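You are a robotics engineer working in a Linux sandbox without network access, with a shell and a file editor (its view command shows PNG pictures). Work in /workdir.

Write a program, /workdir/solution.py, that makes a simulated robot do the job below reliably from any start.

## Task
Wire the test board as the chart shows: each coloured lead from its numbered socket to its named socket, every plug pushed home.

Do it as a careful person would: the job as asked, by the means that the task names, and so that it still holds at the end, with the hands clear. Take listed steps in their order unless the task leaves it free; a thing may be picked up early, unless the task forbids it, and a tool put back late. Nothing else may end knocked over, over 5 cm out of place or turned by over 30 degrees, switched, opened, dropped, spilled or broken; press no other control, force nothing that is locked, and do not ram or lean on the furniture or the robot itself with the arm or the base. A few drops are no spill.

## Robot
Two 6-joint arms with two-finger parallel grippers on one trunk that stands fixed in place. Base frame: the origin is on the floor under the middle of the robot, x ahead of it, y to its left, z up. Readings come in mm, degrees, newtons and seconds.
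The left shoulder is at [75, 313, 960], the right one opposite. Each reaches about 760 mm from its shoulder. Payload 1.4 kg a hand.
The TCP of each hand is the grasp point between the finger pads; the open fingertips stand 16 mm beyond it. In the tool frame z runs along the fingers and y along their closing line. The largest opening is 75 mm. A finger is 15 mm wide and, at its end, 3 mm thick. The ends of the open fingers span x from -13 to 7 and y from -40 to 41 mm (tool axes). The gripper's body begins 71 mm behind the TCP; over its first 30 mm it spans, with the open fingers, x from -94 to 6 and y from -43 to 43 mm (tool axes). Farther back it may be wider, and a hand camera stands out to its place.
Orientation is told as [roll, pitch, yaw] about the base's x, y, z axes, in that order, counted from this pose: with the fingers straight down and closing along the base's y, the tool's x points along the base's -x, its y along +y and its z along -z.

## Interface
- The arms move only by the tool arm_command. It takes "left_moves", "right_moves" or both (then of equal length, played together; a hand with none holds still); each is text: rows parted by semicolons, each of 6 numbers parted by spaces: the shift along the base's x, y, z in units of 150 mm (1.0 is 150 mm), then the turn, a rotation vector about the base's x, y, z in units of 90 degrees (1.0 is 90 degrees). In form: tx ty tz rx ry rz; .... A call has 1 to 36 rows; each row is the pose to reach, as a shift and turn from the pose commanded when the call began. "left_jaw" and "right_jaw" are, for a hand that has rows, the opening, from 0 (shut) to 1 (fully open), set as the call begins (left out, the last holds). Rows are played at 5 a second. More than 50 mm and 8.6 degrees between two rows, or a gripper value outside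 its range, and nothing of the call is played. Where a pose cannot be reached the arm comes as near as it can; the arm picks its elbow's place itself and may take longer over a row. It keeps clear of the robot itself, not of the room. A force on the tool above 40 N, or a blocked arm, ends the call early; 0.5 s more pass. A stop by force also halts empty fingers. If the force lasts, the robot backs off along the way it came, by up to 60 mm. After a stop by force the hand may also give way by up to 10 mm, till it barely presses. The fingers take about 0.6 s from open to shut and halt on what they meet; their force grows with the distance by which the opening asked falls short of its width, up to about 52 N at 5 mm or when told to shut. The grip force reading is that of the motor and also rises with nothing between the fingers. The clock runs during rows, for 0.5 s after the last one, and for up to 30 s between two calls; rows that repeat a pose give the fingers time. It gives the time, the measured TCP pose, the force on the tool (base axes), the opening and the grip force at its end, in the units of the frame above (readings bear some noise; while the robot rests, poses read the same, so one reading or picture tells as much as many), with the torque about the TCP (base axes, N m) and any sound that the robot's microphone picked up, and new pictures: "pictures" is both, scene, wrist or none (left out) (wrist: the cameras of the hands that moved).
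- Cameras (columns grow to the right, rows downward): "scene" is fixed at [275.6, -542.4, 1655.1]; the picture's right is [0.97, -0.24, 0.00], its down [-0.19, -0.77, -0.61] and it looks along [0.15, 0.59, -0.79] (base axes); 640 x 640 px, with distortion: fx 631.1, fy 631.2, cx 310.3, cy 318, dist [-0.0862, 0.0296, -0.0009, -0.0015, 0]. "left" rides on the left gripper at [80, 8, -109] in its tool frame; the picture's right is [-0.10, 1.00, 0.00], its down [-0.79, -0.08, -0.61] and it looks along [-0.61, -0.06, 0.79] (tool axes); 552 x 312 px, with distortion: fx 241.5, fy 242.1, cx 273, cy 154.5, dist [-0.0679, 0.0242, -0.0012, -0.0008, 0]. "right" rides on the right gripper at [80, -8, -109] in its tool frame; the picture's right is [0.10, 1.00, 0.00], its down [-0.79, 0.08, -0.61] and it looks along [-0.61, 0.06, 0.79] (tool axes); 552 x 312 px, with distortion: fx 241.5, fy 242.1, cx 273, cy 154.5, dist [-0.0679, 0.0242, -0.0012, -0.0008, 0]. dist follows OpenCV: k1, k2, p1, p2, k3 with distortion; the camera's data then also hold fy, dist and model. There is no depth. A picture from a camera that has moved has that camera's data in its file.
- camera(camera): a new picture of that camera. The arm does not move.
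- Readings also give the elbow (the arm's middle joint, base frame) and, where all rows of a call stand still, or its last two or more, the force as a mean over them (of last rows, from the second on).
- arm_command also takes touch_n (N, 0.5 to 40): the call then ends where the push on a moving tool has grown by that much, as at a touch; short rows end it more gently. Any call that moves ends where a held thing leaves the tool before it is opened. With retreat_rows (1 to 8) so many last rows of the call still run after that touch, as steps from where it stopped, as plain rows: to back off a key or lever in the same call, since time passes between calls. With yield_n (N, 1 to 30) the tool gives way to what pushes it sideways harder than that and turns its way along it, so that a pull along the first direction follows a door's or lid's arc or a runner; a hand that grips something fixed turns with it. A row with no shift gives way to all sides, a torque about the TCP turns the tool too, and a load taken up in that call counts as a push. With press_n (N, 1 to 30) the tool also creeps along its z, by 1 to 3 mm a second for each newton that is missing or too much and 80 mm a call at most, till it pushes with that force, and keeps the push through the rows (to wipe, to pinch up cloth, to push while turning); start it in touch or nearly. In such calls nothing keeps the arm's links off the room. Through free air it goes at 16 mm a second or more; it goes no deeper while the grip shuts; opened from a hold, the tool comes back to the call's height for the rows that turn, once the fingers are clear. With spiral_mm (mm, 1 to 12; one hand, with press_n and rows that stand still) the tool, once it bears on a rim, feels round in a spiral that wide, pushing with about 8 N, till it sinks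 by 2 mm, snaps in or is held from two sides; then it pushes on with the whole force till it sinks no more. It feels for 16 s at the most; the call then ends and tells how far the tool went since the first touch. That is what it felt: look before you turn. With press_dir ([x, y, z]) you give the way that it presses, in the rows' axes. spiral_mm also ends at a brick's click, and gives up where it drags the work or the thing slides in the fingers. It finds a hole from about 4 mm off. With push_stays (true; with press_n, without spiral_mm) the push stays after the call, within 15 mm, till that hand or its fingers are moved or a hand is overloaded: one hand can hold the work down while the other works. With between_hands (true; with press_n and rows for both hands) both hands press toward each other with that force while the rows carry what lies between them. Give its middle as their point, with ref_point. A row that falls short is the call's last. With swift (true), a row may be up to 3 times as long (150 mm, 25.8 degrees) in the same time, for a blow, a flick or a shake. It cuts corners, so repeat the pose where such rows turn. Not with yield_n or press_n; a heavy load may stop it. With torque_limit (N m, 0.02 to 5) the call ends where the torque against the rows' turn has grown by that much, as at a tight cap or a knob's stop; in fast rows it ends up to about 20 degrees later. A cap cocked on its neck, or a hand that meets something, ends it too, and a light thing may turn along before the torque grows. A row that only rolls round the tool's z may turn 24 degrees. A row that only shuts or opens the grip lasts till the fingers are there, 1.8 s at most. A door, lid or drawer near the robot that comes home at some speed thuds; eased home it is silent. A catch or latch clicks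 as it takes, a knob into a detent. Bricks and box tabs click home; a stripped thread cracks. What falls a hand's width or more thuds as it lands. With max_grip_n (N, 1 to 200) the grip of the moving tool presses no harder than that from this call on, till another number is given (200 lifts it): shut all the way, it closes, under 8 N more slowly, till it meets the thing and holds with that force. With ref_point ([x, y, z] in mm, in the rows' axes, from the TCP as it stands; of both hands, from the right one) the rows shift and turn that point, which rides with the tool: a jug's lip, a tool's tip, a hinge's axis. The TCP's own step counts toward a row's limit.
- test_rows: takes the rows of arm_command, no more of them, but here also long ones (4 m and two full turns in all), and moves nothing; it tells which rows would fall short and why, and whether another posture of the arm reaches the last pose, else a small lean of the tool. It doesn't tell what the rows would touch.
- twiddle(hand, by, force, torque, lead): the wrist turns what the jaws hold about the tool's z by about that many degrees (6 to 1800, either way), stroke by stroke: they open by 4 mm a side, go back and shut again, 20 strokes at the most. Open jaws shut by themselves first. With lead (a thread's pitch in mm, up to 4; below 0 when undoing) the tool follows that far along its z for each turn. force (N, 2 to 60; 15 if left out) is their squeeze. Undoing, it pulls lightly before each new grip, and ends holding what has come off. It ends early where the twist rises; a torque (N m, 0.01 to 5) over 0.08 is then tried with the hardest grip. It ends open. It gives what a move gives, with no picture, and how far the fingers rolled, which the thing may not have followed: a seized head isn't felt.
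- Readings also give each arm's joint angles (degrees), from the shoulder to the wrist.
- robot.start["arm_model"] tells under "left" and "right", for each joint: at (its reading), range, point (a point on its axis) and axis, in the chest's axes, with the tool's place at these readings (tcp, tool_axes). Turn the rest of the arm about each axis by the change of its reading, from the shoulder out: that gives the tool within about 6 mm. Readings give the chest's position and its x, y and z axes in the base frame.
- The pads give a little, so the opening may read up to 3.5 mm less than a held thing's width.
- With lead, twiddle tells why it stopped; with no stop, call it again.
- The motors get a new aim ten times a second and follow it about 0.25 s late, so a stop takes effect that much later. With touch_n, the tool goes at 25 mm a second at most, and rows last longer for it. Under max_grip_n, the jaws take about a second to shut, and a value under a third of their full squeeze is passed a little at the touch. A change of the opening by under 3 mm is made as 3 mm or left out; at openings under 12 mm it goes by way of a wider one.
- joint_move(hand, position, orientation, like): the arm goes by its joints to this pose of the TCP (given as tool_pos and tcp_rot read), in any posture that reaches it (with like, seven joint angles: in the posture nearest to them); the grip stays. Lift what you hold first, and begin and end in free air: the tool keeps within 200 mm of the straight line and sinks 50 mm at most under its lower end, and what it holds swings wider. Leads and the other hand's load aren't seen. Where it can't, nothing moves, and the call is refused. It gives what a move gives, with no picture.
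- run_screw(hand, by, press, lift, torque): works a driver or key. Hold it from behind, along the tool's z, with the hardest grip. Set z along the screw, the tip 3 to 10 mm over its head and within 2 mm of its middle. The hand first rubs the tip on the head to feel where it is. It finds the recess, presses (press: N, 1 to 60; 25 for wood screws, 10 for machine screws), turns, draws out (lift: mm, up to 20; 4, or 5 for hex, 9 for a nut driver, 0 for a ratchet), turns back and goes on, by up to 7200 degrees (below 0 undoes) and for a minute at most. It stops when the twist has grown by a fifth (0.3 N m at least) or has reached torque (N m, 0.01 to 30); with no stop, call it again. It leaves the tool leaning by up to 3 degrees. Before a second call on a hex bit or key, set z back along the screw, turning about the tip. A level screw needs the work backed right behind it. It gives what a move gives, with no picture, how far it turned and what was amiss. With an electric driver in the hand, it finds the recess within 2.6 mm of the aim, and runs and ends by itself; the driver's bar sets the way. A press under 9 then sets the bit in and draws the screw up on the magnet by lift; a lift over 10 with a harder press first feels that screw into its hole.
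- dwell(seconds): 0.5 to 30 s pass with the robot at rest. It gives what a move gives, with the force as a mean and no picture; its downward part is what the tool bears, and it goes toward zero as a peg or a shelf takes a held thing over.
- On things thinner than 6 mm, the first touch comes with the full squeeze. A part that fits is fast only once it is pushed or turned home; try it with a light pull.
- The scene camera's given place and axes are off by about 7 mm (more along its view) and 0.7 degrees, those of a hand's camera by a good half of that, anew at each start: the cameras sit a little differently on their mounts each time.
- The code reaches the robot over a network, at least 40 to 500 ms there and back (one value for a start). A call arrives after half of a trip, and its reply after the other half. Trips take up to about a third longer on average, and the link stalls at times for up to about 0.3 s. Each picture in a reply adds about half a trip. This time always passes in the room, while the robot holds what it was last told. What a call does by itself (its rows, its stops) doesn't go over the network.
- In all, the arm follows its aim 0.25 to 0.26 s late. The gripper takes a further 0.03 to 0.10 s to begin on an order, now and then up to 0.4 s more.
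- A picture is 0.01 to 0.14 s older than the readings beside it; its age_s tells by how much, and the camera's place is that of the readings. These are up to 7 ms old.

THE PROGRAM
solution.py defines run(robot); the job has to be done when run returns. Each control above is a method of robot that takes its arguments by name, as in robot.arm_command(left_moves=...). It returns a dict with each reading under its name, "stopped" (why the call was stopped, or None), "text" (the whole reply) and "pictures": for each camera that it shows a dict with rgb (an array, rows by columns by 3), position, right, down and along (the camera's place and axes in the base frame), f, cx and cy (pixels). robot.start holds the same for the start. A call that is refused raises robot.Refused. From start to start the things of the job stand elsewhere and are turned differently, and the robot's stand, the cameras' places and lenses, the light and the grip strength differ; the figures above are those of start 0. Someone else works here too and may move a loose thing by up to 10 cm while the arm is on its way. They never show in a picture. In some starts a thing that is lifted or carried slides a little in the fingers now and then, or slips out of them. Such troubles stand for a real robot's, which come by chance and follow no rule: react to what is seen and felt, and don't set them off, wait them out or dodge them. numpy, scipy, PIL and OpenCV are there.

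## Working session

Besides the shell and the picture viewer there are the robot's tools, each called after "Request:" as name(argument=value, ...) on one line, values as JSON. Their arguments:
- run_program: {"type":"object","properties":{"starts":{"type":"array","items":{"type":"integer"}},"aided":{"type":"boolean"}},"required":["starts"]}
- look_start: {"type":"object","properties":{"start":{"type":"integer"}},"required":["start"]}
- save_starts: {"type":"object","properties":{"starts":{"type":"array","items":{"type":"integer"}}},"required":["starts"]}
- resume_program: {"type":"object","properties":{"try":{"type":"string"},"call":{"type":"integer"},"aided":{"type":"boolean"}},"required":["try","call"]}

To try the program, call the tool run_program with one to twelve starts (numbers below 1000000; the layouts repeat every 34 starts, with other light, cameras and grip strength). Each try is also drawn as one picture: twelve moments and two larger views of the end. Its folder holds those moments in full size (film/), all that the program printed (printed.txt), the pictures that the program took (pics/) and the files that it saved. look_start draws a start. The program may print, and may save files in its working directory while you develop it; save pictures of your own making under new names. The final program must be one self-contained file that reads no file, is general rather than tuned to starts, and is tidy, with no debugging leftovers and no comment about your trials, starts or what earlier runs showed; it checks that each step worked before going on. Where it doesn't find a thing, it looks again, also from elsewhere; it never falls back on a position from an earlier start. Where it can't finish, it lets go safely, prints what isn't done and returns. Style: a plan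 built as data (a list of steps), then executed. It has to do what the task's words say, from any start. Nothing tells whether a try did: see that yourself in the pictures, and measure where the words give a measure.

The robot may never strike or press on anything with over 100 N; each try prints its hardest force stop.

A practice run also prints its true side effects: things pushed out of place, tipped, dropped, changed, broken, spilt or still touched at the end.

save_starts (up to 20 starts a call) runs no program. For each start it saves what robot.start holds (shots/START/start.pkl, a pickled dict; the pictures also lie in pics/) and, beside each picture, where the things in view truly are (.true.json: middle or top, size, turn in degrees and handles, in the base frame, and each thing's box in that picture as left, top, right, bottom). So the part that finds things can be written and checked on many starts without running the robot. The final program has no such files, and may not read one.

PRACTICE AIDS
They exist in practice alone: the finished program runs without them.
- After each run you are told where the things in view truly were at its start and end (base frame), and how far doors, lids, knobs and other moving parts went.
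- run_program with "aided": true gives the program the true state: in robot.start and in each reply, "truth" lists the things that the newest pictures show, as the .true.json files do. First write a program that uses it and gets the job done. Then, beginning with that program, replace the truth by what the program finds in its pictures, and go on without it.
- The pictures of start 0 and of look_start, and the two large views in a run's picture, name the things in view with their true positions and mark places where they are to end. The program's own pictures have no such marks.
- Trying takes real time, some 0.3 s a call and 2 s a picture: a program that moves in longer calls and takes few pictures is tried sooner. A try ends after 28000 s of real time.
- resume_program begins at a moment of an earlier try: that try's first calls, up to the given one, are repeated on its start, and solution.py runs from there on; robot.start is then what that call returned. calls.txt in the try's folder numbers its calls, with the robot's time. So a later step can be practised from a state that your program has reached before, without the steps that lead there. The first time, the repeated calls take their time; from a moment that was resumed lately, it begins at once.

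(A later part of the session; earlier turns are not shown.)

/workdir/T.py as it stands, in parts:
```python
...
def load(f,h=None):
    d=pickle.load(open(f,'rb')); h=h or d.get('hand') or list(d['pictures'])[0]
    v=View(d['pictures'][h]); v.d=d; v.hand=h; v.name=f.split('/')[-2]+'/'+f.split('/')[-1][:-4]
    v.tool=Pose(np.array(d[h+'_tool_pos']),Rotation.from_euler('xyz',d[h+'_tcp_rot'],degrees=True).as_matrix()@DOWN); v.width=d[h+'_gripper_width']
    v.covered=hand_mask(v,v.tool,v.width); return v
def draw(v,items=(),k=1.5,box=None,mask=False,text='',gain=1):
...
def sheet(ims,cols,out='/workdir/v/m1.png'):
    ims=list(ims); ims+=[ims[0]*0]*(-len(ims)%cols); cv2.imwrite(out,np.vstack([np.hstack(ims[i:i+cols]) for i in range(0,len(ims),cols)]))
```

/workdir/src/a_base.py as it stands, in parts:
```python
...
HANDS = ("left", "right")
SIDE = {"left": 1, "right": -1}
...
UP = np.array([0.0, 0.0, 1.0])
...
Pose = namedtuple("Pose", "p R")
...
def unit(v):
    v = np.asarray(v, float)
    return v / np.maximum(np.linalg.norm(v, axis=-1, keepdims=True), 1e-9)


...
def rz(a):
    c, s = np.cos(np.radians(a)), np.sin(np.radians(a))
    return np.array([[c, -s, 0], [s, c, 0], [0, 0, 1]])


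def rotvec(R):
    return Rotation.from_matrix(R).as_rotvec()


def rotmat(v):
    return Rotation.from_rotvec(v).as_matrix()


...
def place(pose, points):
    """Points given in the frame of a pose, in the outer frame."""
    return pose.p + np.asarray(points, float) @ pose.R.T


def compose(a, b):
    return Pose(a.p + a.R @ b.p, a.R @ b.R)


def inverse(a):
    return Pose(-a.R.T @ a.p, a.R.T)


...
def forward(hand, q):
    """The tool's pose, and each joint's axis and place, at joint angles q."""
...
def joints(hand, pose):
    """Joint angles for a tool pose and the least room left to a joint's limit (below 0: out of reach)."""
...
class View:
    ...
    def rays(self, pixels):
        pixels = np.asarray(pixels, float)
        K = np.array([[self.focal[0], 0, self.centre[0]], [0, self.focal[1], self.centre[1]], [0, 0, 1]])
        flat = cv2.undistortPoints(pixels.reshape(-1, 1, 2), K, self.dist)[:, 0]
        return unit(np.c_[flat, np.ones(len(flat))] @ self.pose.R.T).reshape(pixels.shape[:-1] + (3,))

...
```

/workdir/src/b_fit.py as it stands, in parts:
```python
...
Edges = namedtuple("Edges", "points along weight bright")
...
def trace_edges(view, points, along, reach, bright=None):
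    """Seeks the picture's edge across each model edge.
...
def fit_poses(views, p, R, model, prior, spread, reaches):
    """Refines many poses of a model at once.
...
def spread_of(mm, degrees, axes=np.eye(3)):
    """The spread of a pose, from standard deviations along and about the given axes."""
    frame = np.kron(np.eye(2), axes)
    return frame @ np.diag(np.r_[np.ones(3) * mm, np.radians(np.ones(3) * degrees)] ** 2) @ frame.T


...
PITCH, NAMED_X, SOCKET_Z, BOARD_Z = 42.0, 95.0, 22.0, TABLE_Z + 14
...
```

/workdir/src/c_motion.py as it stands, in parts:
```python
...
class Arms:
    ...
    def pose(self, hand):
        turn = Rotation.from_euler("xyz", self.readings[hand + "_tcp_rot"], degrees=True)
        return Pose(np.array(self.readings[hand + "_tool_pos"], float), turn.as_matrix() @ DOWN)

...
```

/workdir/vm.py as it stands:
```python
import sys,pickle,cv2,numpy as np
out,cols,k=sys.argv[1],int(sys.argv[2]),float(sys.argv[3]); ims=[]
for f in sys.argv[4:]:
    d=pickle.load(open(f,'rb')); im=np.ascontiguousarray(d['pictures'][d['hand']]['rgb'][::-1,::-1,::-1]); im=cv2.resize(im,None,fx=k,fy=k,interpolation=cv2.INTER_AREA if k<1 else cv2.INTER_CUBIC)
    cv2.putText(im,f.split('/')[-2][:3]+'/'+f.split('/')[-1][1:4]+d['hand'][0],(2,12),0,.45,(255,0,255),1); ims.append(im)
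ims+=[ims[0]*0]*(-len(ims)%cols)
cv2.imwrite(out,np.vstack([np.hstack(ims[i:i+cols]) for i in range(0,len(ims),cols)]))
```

```bash
cd /workdir; cat > t.py <<'E'
exec(open('T.py').read())
from scipy.optimize import least_squares
D=pickle.load(open('cal016.pkl','rb'))
def sag(h,q):
    # gravity lever features
    P,ax,pts=forward(h,q)
    com=place(P,[0,0,-120])
    return np.array([np.dot(ax[i],np.cross(com-pts[i],-UP)) for i in range(6)])/300
def run(s,hands,free):
    L=[d for d in D[s] if d['hand'] in hands and d['sup']>290 and not (s==23 and d['f'][-7:-4] in('003','004','018','011','044'))]
    def res(x,pr=True):
        B=Pose(np.r_[x[0],x[1],BOARD_Z],rz(x[2])); r=[]
        for d in L:
            h=d['hand']; k=3+24*hands.index(h); y=x[k:k+24]
            tool=Pose(*d['tool']); cam=Pose(*d['cam']); b=Pose(*d['b'])
            q=joints(h,tool)[0]
            T=forward(h,q+y[:6]+y[12:18]*sag(h,q))[0]
            T=Pose(T.p+y[18:21],T.R)
            M=compose(inverse(tool),cam); M=Pose(M.p+y[6:9],rotmat(np.radians(y[9:12]))@M.R)
            C=compose(T,M)
            est=compose(C,compose(inverse(cam),b))
            mid=np.array([45,0,10.])
            r.append(np.r_[place(est,mid)-place(B,mid),np.degrees(rotvec(est.R@B.R.T))*4])
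        if not pr: return np.array(r)
        sig=np.r_[[3]*6,[4]*3,[.5]*3,[free[0]]*6,[free[1]]*3,[1]*3]
        return np.r_[np.ravel(r),np.tile(1/sig,len(hands))*x[3:]*.7]
    x=np.zeros(3+24*len(hands)); x[:2]=Pose(*L[0]['b']).p[:2]
    x=least_squares(res,x,loss='soft_l1').x
    r=res(x,False); print(s,hands,free,'board',x[:3],'rms',np.sqrt((r**2).mean(0))/[1,1,1,4,4,4])
    for i,h in enumerate(hands): y=x[3+24*i:][:24]; print('   ',h,'q',y[:6],'mount',y[6:12],'sag',y[12:18],'base',y[18:21])
for s,hs in ((23,['left']),(23,['right']),(23,['left','right']),(33,['left'])):
    for fr in ((1e-3,1e-3),(2,1e-3),(2,4)): run(s,hs,fr)
E
python3 t.py; python3 vm.py v/m1.png 3 0.9 runs/016_start33/v0{24,26,29,31,33,40}.pkl; python3 -c "
import json,glob
for s in (23,33):
  print([ (t['name'],t['centre']) for t in json.load(open(f'/workdir/shots/{s}/pics/000_scene.true.json'))['things']])"
```

```text
23 ['left'] (0.001, 0.001) board [431.7 -34.2  -0.1] rms [0.7 0.9 1.1 0.2 0.2 0.2]
    left q [-0.2  0.1  0.5 -0.6  1.3 -5.3] mount [ 6.9  1.8 -2.9 -0.1  0.3  0. ] sag [ 0.  0.  0.  0. -0. -0.] base [ 0. -0. -0.]
23 ['left'] (2, 0.001) board [433.1 -33.    0.1] rms [0.6 0.8 1.  0.2 0.2 0.2]
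    left q [-0.3 -0.2 -0.9 -0.1  1.4 -5.3] mount [ 7.4  1.8 -0.2 -0.1  0.5  0. ] sag [-0.   0.1  1.2  1.2  0.6 -0.6] base [ 0.  0. -0.]
23 ['left'] (2, 4) board [432.9 -32.7   0.1] rms [0.6 0.8 1.  0.2 0.2 0.2]
    left q [-0.4 -0.3 -0.9 -0.   1.4 -5.3] mount [ 7.2  1.8 -0.6 -0.1  0.5  0. ] sag [-0.   0.1  1.2  1.2  0.5 -0.7] base [ 0.  -0.  -1.1]
23 ['right'] (0.001, 0.001) board [428.9 -34.6  -0. ] rms [0.5 0.8 0.7 0.2 0.2 0.2]
    right q [-0.2  0.4  0.2 -0.3 -1.   2.3] mount [ 1.8  1.2  4.5  0.1 -0.2  0. ] sag [-0.  0.  0.  0.  0.  0.] base [-0.  0. -0.]
23 ['right'] (2, 0.001) board [428.5 -34.6   0. ] rms [0.5 0.8 0.7 0.2 0.2 0.2]
    right q [-0.2 -0.  -0.2 -0.3 -1.1  2.3] mount [ 2.3  1.1  5.2  0.2 -0.2  0. ] sag [-0.   0.3  0.4  0.6  1.   0.7] base [-0.  0. -0.]
23 ['right'] (2, 4) board [428.3 -34.9  -0. ] rms [0.4 0.8 0.7 0.2 0.2 0.2]
    right q [-0.2 -0.3 -0.  -0.  -1.1  2.3] mount [ 1.8  1.1  4.4  0.2 -0.2  0. ] sag [0.  0.3 0.2 0.8 0.6 0.6] base [ 0.  -0.  -2.2]
23 ['left', 'right'] (0.001, 0.001) board [430.1 -36.2  -0.3] rms [0.6 0.8 0.9 0.2 0.2 0.2]
    left q [ 0.1  0.1  0.5 -0.6  1.3 -5.3] mount [ 6.9  1.7 -2.9 -0.1  0.3  0. ] sag [ 0.  0.  0.  0. -0. -0.] base [-0. -0. -0.]
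    right q [-0.5  0.4  0.2 -0.3 -1.1  2.3] mount [ 1.8  1.3  4.6  0.2 -0.2  0. ] sag [-0.  0.  0.  0.  0.  0.] base [ 0.  0. -0.]
23 ['left', 'right'] (2, 0.001) board [430.2 -36.7  -0.4] rms [0.5 0.8 0.8 0.2 0.2 0.2]
    left q [ 0.2 -0.1 -1.  -0.1  1.4 -5.3] mount [ 7.3  1.6 -0.2 -0.1  0.5  0. ] sag [-0.   0.   1.3  1.2  0.5 -0.6] base [-0. -0. -0.]
    right q [-0.6  0.  -0.2 -0.3 -1.1  2.3] mount [ 2.2  1.2  5.2  0.2 -0.2  0. ] sag [-0.   0.2  0.4  0.6  0.9  0.7] base [ 0.  0. -0.]
23 ['left', 'right'] (2, 4) board [430.1 -36.4  -0.4] rms [0.5 0.8 0.8 0.2 0.2 0.2]
    left q [ 0.1 -0.3 -0.9 -0.   1.4 -5.3] mount [ 7.2  1.7 -0.6 -0.1  0.5  0. ] sag [-0.   0.1  1.2  1.2  0.5 -0.7] base [-0.1 -0.7 -1.1]
    right q [-0.6 -0.3 -0.1 -0.  -1.1  2.3] mount [ 1.8  1.1  4.4  0.2 -0.2  0. ] sag [0.  0.3 0.2 0.7 0.6 0.6] base [ 0.1  0.7 -2.2]
33 ['left'] (0.001, 0.001) board [424.2  20.1   0.8] rms [1.3 1.5 0.6 0.2 0.3 0.2]
    left q [-0.5  0.5  0.   2.4  2.6 -0.3] mount [ 3.   1.6 -1.   0.2 -0.2 -0. ] sag [0. 0. 0. 0. 0. 0.] base [ 0.  0. -0.]
33 ['left'] (2, 0.001) board [423.   17.4   0.5] rms [1.  1.4 0.7 0.2 0.2 0.2]
    left q [-0.2  0.  -1.3  2.9  2.5 -0.4] mount [3.4 0.9 1.4 0.  0.  0. ] sag [-0.   0.2  1.1  1.6  2.6  1.3] base [ 0.  0. -0.]
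33 ['left'] (2, 4) board [423.3  20.2   0.8] rms [0.9 1.3 0.7 0.2 0.2 0.1]
    left q [-0.5 -0.6 -1.1  3.5  2.5 -0.4] mount [ 3.2  1.1 -0.4  0.1 -0.  -0. ] sag [-0.   0.5  0.5  2.1  2.1  1.3] base [ 0.  -0.  -5.3]
[('red lead', [415.0, -416.0, 743.0]), ('red plug', [388.0, -319.0, 747.0]), ('red plug', [430.0, -316.0, 747.0]), ('green lead', [523.0, 333.0, 743.0]), ('green plug', [486.0, 240.0, 747.0]), ('green plug', [527.0, 233.0, 747.0]), ('blue lead', [619.0, -362.0, 743.0]), ('blue plug', [583.0, -268.0, 747.0]), ('blue plug', [624.0, -262.0, 747.0]), ('orange lead', [333.0, 254.0, 743.0]), ('orange plug', [308.0, 156.0, 747.0]), ('orange plug', [350.0, 155.0, 747.0]), ('purple lead', [634.0, 311.0, 743.0]), ('purple plug', [605.0, 214.0, 747.0]), ('purple plug', [647.0, 210.0, 747.0]), ('brown lead', [487.0, -405.0, 743.0])]
[('red lead', [439.0, -362.0, 743.0]), ('red plug', [387.0, -275.0, 747.0]), ('red plug', [427.0, -261.0, 747.0]), ('green lead', [493.0, 358.0, 743.0]), ('green plug', [486.0, 257.0, 747.0]), ('green plug', [528.0, 263.0, 747.0]), ('blue lead', [614.0, -352.0, 743.0]), ('blue plug', [562.0, -267.0, 747.0]), ('blue plug', [602.0, -253.0, 747.0]), ('orange lead', [386.0, 428.0, 743.0]), ('orange plug', [373.0, 328.0, 747.0]), ('orange plug', [415.0, 331.0, 747.0]), ('purple lead', [606.0, 350.0, 743.0]), ('purple plug', [567.0, 257.0, 747.0]), ('purple plug', [608.0, 249.0, 747.0]), ('brown lead', [507.0, -328.0, 743.0])]
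```

View /workdir/v/m1.png

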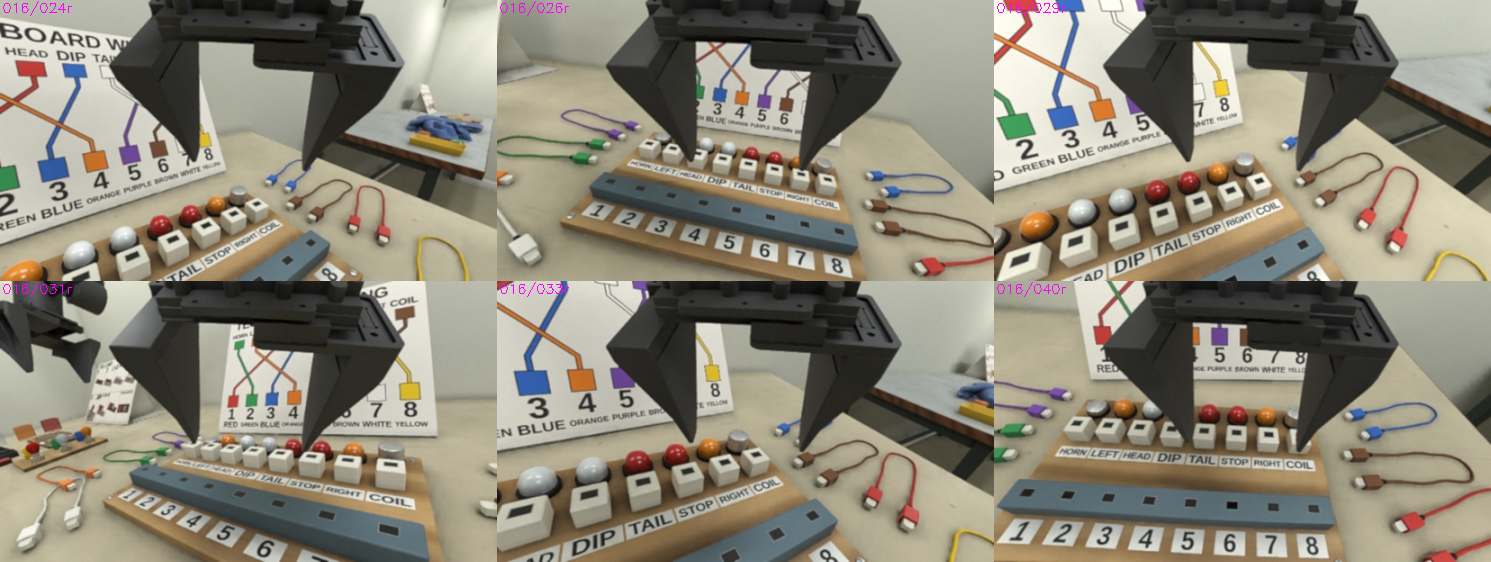

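```bash
cd /workdir
ls -l --time-style=full-iso runs/016_start23/v00[12].pkl runs/016_start23/v045.pkl runs/016_start33/v00[12].pkl runs/016_start33/v045.pkl runs/015_start*/v001.pkl | awk '{print $7,$9}'; tail -n 2 runs/016_start23/calls.txt | cut -c1-200; ls runs/016_start23 | grep -v pkl
cat > t.py <<'E'
exec(open('T.py').read())
ims=[]
for s in (0,5,23):
  for h in HANDS:
    v=load(f'shots/{s}/start.pkl',h); M=compose(inverse(v.tool),v.pose); print(s,h,M.p,np.degrees(rotvec(M.R)),v.focal,v.centre)
for f in ('runs/015_start23/v003.pkl','runs/015_start33/v003.pkl'):
    v=load(f); pts=[(x,s*y,z) for s in(1,-1) for x,y,z in[(7,37.5,16),(-9,37.5,16),(7,37.5,0),(7,37.5,-40)]]
    ims.append(draw(v,[place(v.tool,pts)],k=3.2,box=(90,90,470,312),mask=True,gain=1.6))
sheet(ims,1)
E
python3 t.py
```

```text
16:29:47.472929757 runs/015_start14/v001.pkl
16:29:47.660798155 runs/015_start23/v001.pkl
16:29:47.468275584 runs/015_start33/v001.pkl
16:29:47.459835705 runs/015_start4/v001.pkl
16:29:57.511412674 runs/015_start9/v001.pkl
16:32:13.278493819 runs/016_start23/v001.pkl
16:32:15.878493703 runs/016_start23/v002.pkl
16:33:02.461579996 runs/016_start23/v045.pkl
16:32:12.870493838 runs/016_start33/v001.pkl
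16:32:15.405066845 runs/016_start33/v002.pkl
16:33:07.193636551 runs/016_start33/v045.pkl
92 119.4 s camera
93 122.9 s arm_command
calls.txt
film
film.png
log.txt
pics
printed.txt
solution.py
0 left [  80.2    8.4 -109.1] [-28.5 -31.3  91.8] [241.5 242.1] [273.  154.5]
0 right [  80.    -7.8 -110.1] [-30.6 -27.6  81.1] [241.5 242.1] [273.  154.5]
5 left [  80.     7.  -108.9] [-28.5 -31.4  91.8] [241.5 242.1] [273.  154.5]
5 right [  79.9   -7.9 -109.8] [-30.6 -27.8  81.1] [241.5 242.1] [273.  154.5]
23 left [  79.6    8.4 -108.6] [-28.4 -31.4  91.7] [241.5 242.1] [273.  154.5]
23 right [  80.4   -7.6 -109.9] [-30.5 -27.7  81.1] [241.5 242.1] [273.  154.5]
```

View /workdir/v/m1.png

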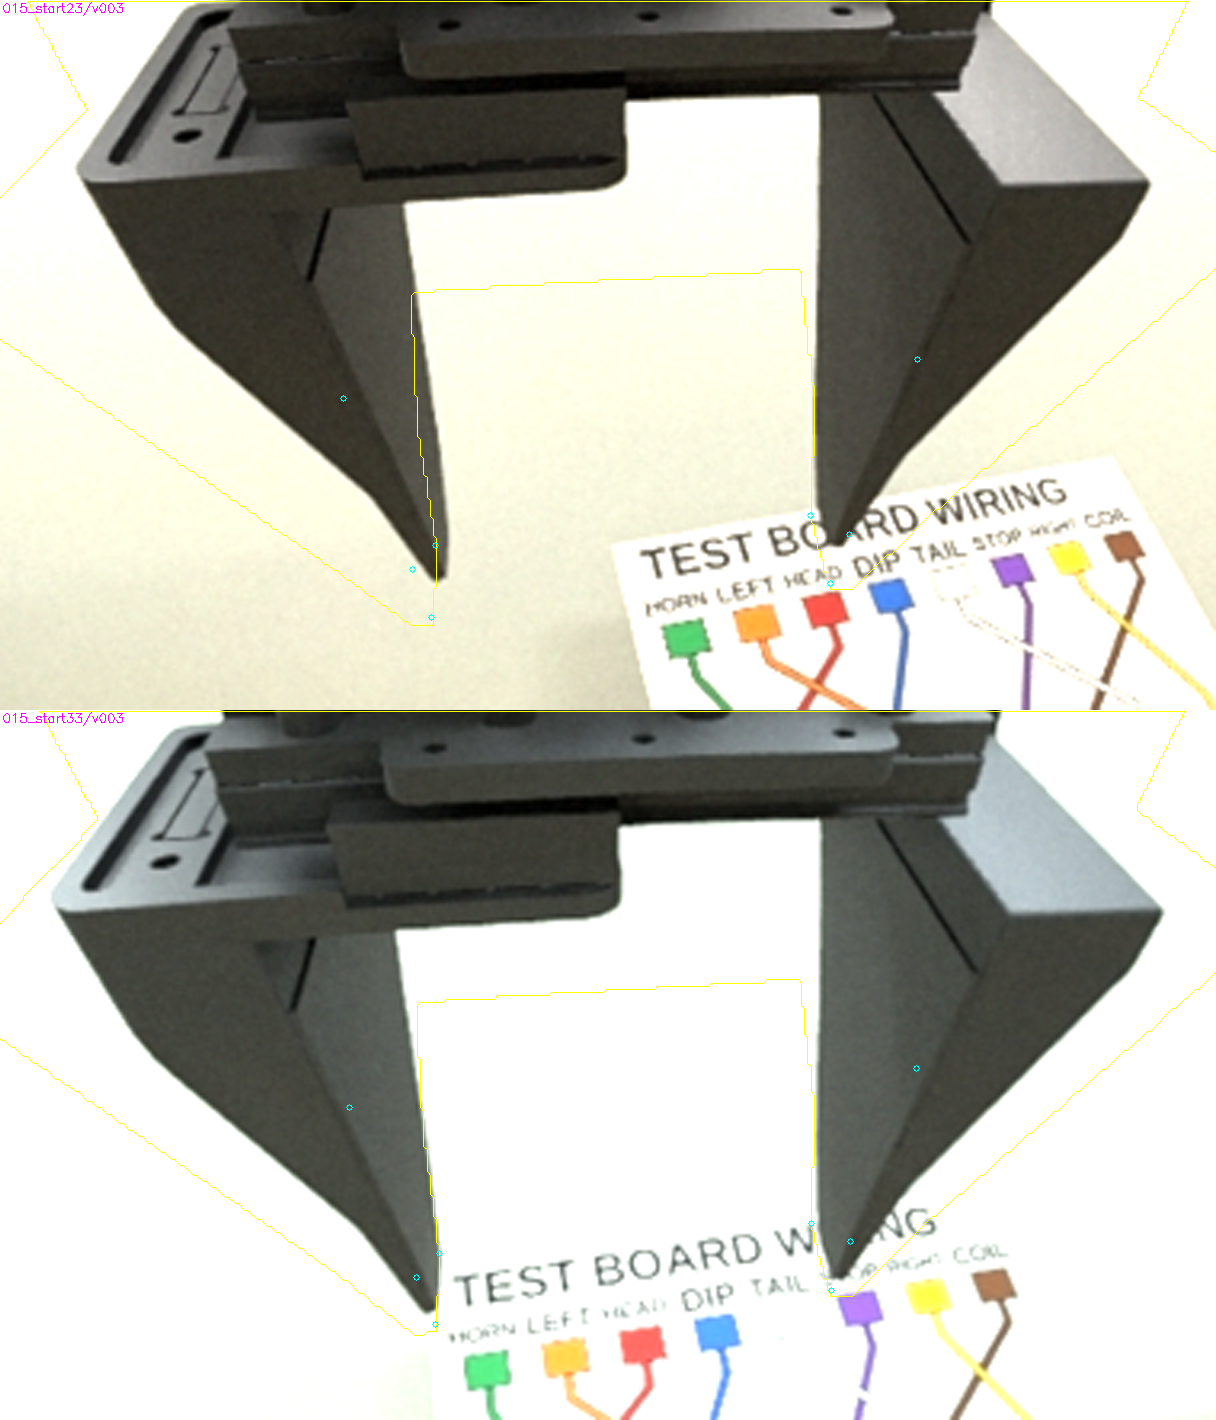

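```bash
cd /workdir; cat > t.py <<'E'
exec(open('T.py').read())
v=load('runs/015_start33/v003.pkl')
M=compose(inverse(v.tool),v.pose); v.pose=Pose(M.p+[3.2,1.2,0],M.R)
def bp(X,Y,axis=0,val=7):
    u=np.array([470-(X+.5)/3.2-.5,312-(Y-710+.5)/3.2-.5]); r=v.rays(u); return v.pose.p+r*(val-v.pose.p[axis])/r[axis]
print('left finger front');
for P in [(428,1312),(360,1230),(155,1055),(52,900),(258,938),(290,1015),(615,900),(618,815),(205,750)]: print(P,bp(*P))
print('right finger front')
for P in [(836,1278),(845,1275),(905,1195),(1135,975),(1162,912),(1003,912),(975,975),(965,800)]: print(P,bp(*P))
print('inner faces')
for P in [(437,1305),(439,1270),(430,1170),(415,1050),(397,932)]: print(P,bp(*P,1,-37.5),bp(*P,1,37.5))
for P in [(826,1272),(818,1230),(818,1100),(822,820),(878,820)]: print(P,bp(*P,1,-37.5),bp(*P,1,37.5))
E
python3 t.py
```

```text
left finger front
(428, 1312) [ 7.  40.3 16.5]
(360, 1230) [  7.   45.7 -10.2]
(155, 1055) [  7.   60.7 -48.3]
(52, 900) [  7.   61.6 -69. ]
(258, 938) [  7.   42.6 -62.9]
(290, 1015) [  7.   42.6 -52.6]
(615, 900) [  7.    3.7 -64.6]
(618, 815) [  7.    3.3 -73.9]
(205, 750) [  7.   40.6 -82. ]
right finger front
(836, 1278) [  7.  -38.3  16.8]
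(845, 1275) [  7.  -39.9  16. ]
(905, 1195) [  7. -45.  -8.]
(1135, 975) [  7.  -63.9 -51.2]
(1162, 912) [  7.  -62.5 -60.3]
(1003, 912) [  7.  -41.8 -61. ]
(975, 975) [  7.  -41.4 -52.3]
(965, 800) [  7.  -32.6 -74.2]
inner faces
(437, 1305) [ 213.6  -37.5 -317.2] [ 8.7 37.5 11.6]
(439, 1270) [ 226.6  -37.5 -317.2] [ 1.1 37.5 11.6]
(430, 1170) [ 250.8  -37.5 -295.9] [-13.   37.5  -0.9]
(415, 1050) [ 273.5  -37.5 -265.6] [-26.2  37.5 -18.5]
(397, 932) [ 289.5  -37.5 -234.7] [-35.6  37.5 -36.5]
(826, 1272) [  4.1 -37.5  19. ] [ 130.7   37.5 -184.3]
(818, 1230) [ -4.4 -37.5  16.4] [ 135.7   37.5 -182.8]
(818, 1100) [-20.5 -37.5  -4.4] [ 145.    37.5 -170.6]
(822, 820) [-48.2 -37.5 -46.1] [ 161.2   37.5 -146.4]
(878, 820) [-24.6 -37.5 -57.1] [ 147.4   37.5 -139.9]
```

```bash
cd /workdir; cat > t.py <<'E'
exec(open('T.py').read())
import copy
def make(outer,inner,tipz):
    rows=[]
    for s in (1,-1):
        for line,out in ((outer,1),(inner,-1)):
            P=np.array(line,float)*[1,s,1]
            for a,b in zip(P,P[1:]):
                for t in np.linspace(.15,.85,6): rows.append(np.r_[a+t*(b-a),unit(b-a),0,s*out,0])
        for k in range(4): rows.append(np.r_[7,s*39.2,tipz,0,1,0,0,0,1])
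    return np.split(np.array(rows),3,axis=1)
outer=[(7,40.3,15),(7,45.3,-9),(7,62,-49.5)]; inner=[(-6,37.5,12),(-13,37.5,1),(-24,37.5,-14),(-38,37.5,-36)]
E=make(outer,inner,16.4)
res=[];X=[]
for s in range(36):
  for h in HANDS:
    v=load(f'shots/{s}/start.pkl',h); M=compose(inverse(v.tool),v.pose); c=np.array([80,8*SIDE[h],-109.3]); v.pose=Pose(c,M.R); v.covered*=0
    def model(eye): return Edges(E[0]-c,E[1],np.ones((len(eye),len(E[0]))),E[2])
    st=c+np.array(list(itertools.product((-4,0,4),repeat=3)),float)
    p,R,sup=fit_poses([v],st,np.tile(np.eye(3),(27,1,1)),model,Pose(c,np.eye(3)),spread_of(4,.3),(8,6,4,3,2,1.5,1.5))
    b=sup.argmax(); T=Pose(p[b],R[b]); pts=place(T,E[0]-c)
    o,stg,_,_=trace_edges(v,pts,E[1]@T.R.T,3,E[2]@T.R.T)
    sl=_; sign=np.sign((sl*E[2]).sum(-1))
    res.append(np.where(stg>15,o*sign,np.nan)); X.append(np.r_[c-p[b],np.degrees(rotvec(R[b])),sup[b]])
X=np.array(X); res=np.array(res)
for k in (0,1):
    print('mean',X[k::2].mean(0),'sd',X[k::2].std(0)); print(np.nanmedian(res[k::2],0).reshape(2,-1))
print(X[[0,1,46,47,66,67]])
print(np.nanstd(res-np.nanmedian(res,0),0).reshape(2,-1))
E
python3 t.py
```

```text
mean [  3.3   0.   -0.   -0.1   0.2  -0.1 131.7] sd [ 3.5  2.3  3.5  0.2  0.1  0.2 13.2]
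[[ 0.7  0.7  0.6  0.4  0.3  0.1 -0.5 -0.5 -0.4 -0.3 -0.2 -0.1 -0.1  0.   0.1  0.2  0.3  0.4  0.5  0.4  0.3  0.2  0.1 -0.  -0.2 -0.2 -0.3 -0.4 -0.5 -0.5 -0.1 -0.1 -0.1
  -0.1]
 [ 1.2  1.1  1.   0.9  0.8  0.6 -0.1 -0.   0.   0.1  0.1  0.2 -0.5 -0.4 -0.2 -0.1  0.   0.1  0.4  0.4  0.3  0.2  0.2  0.2  0.1  0.2  0.2  0.3  0.4  0.4 -0.2 -0.2 -0.2
  -0.2]]
mean [  2.6   0.2  -0.9   0.1   0.1   0.1 120.5] sd [ 3.6  2.2  4.7  0.2  0.1  0.2 16.9]
[[ 1.2  1.1  1.   0.9  0.8  0.6 -0.   0.   0.1  0.1  0.2  0.3 -0.5 -0.3 -0.2 -0.   0.   0.1  0.4  0.3  0.4  0.3  0.3  0.3  0.2  0.2  0.2  0.3  0.4  0.5 -0.3 -0.3 -0.3
  -0.3]
 [ 0.7  0.6  0.4  0.3  0.2  0.  -0.6 -0.5 -0.4 -0.4 -0.4 -0.2 -0.2 -0.   0.1  0.1  0.3  0.4  0.5  0.5  0.3  0.3  0.1 -0.  -0.2 -0.2 -0.3 -0.4 -0.5 -0.6 -0.1 -0.1 -0.1
  -0.1]]
[[ -0.5  -1.8   5.4   0.1   0.1  -0.2 158.2]
 [  3.2  -3.    0.6  -0.4  -0.1   0.2 118.7]
 [  9.4   2.6  -2.1  -0.1  -0.2  -0.1 139.2]
 [  3.8   0.2   4.3  -0.   -0.2   0.  102.8]
 [  4.9   1.3  -1.9  -0.2   0.1   0.1 131.9]
 [  6.9  -1.7  -6.6   0.1   0.1  -0.  114.5]]
[[0.3 0.4 0.5 0.3 0.4 0.3 0.5 0.6 0.4 0.3 0.4 0.4 0.4 0.4 0.4 0.2 0.3 0.2 0.4 0.3 0.3 0.2 0.4 0.3 0.4 0.5 0.4 0.6 0.7 0.8 0.2 0.2 0.2 0.2]
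 [0.3 0.3 0.4 0.4 0.5 0.6 0.4 0.6 0.6 0.6 0.5 0.6 0.3 0.4 0.3 0.4 0.4 0.2 0.2 0.4 0.4 0.2 0.3 0.5 0.3 0.4 0.5 0.4 0.8 0.7 0.6 0.6 0.6 0.6]]
```

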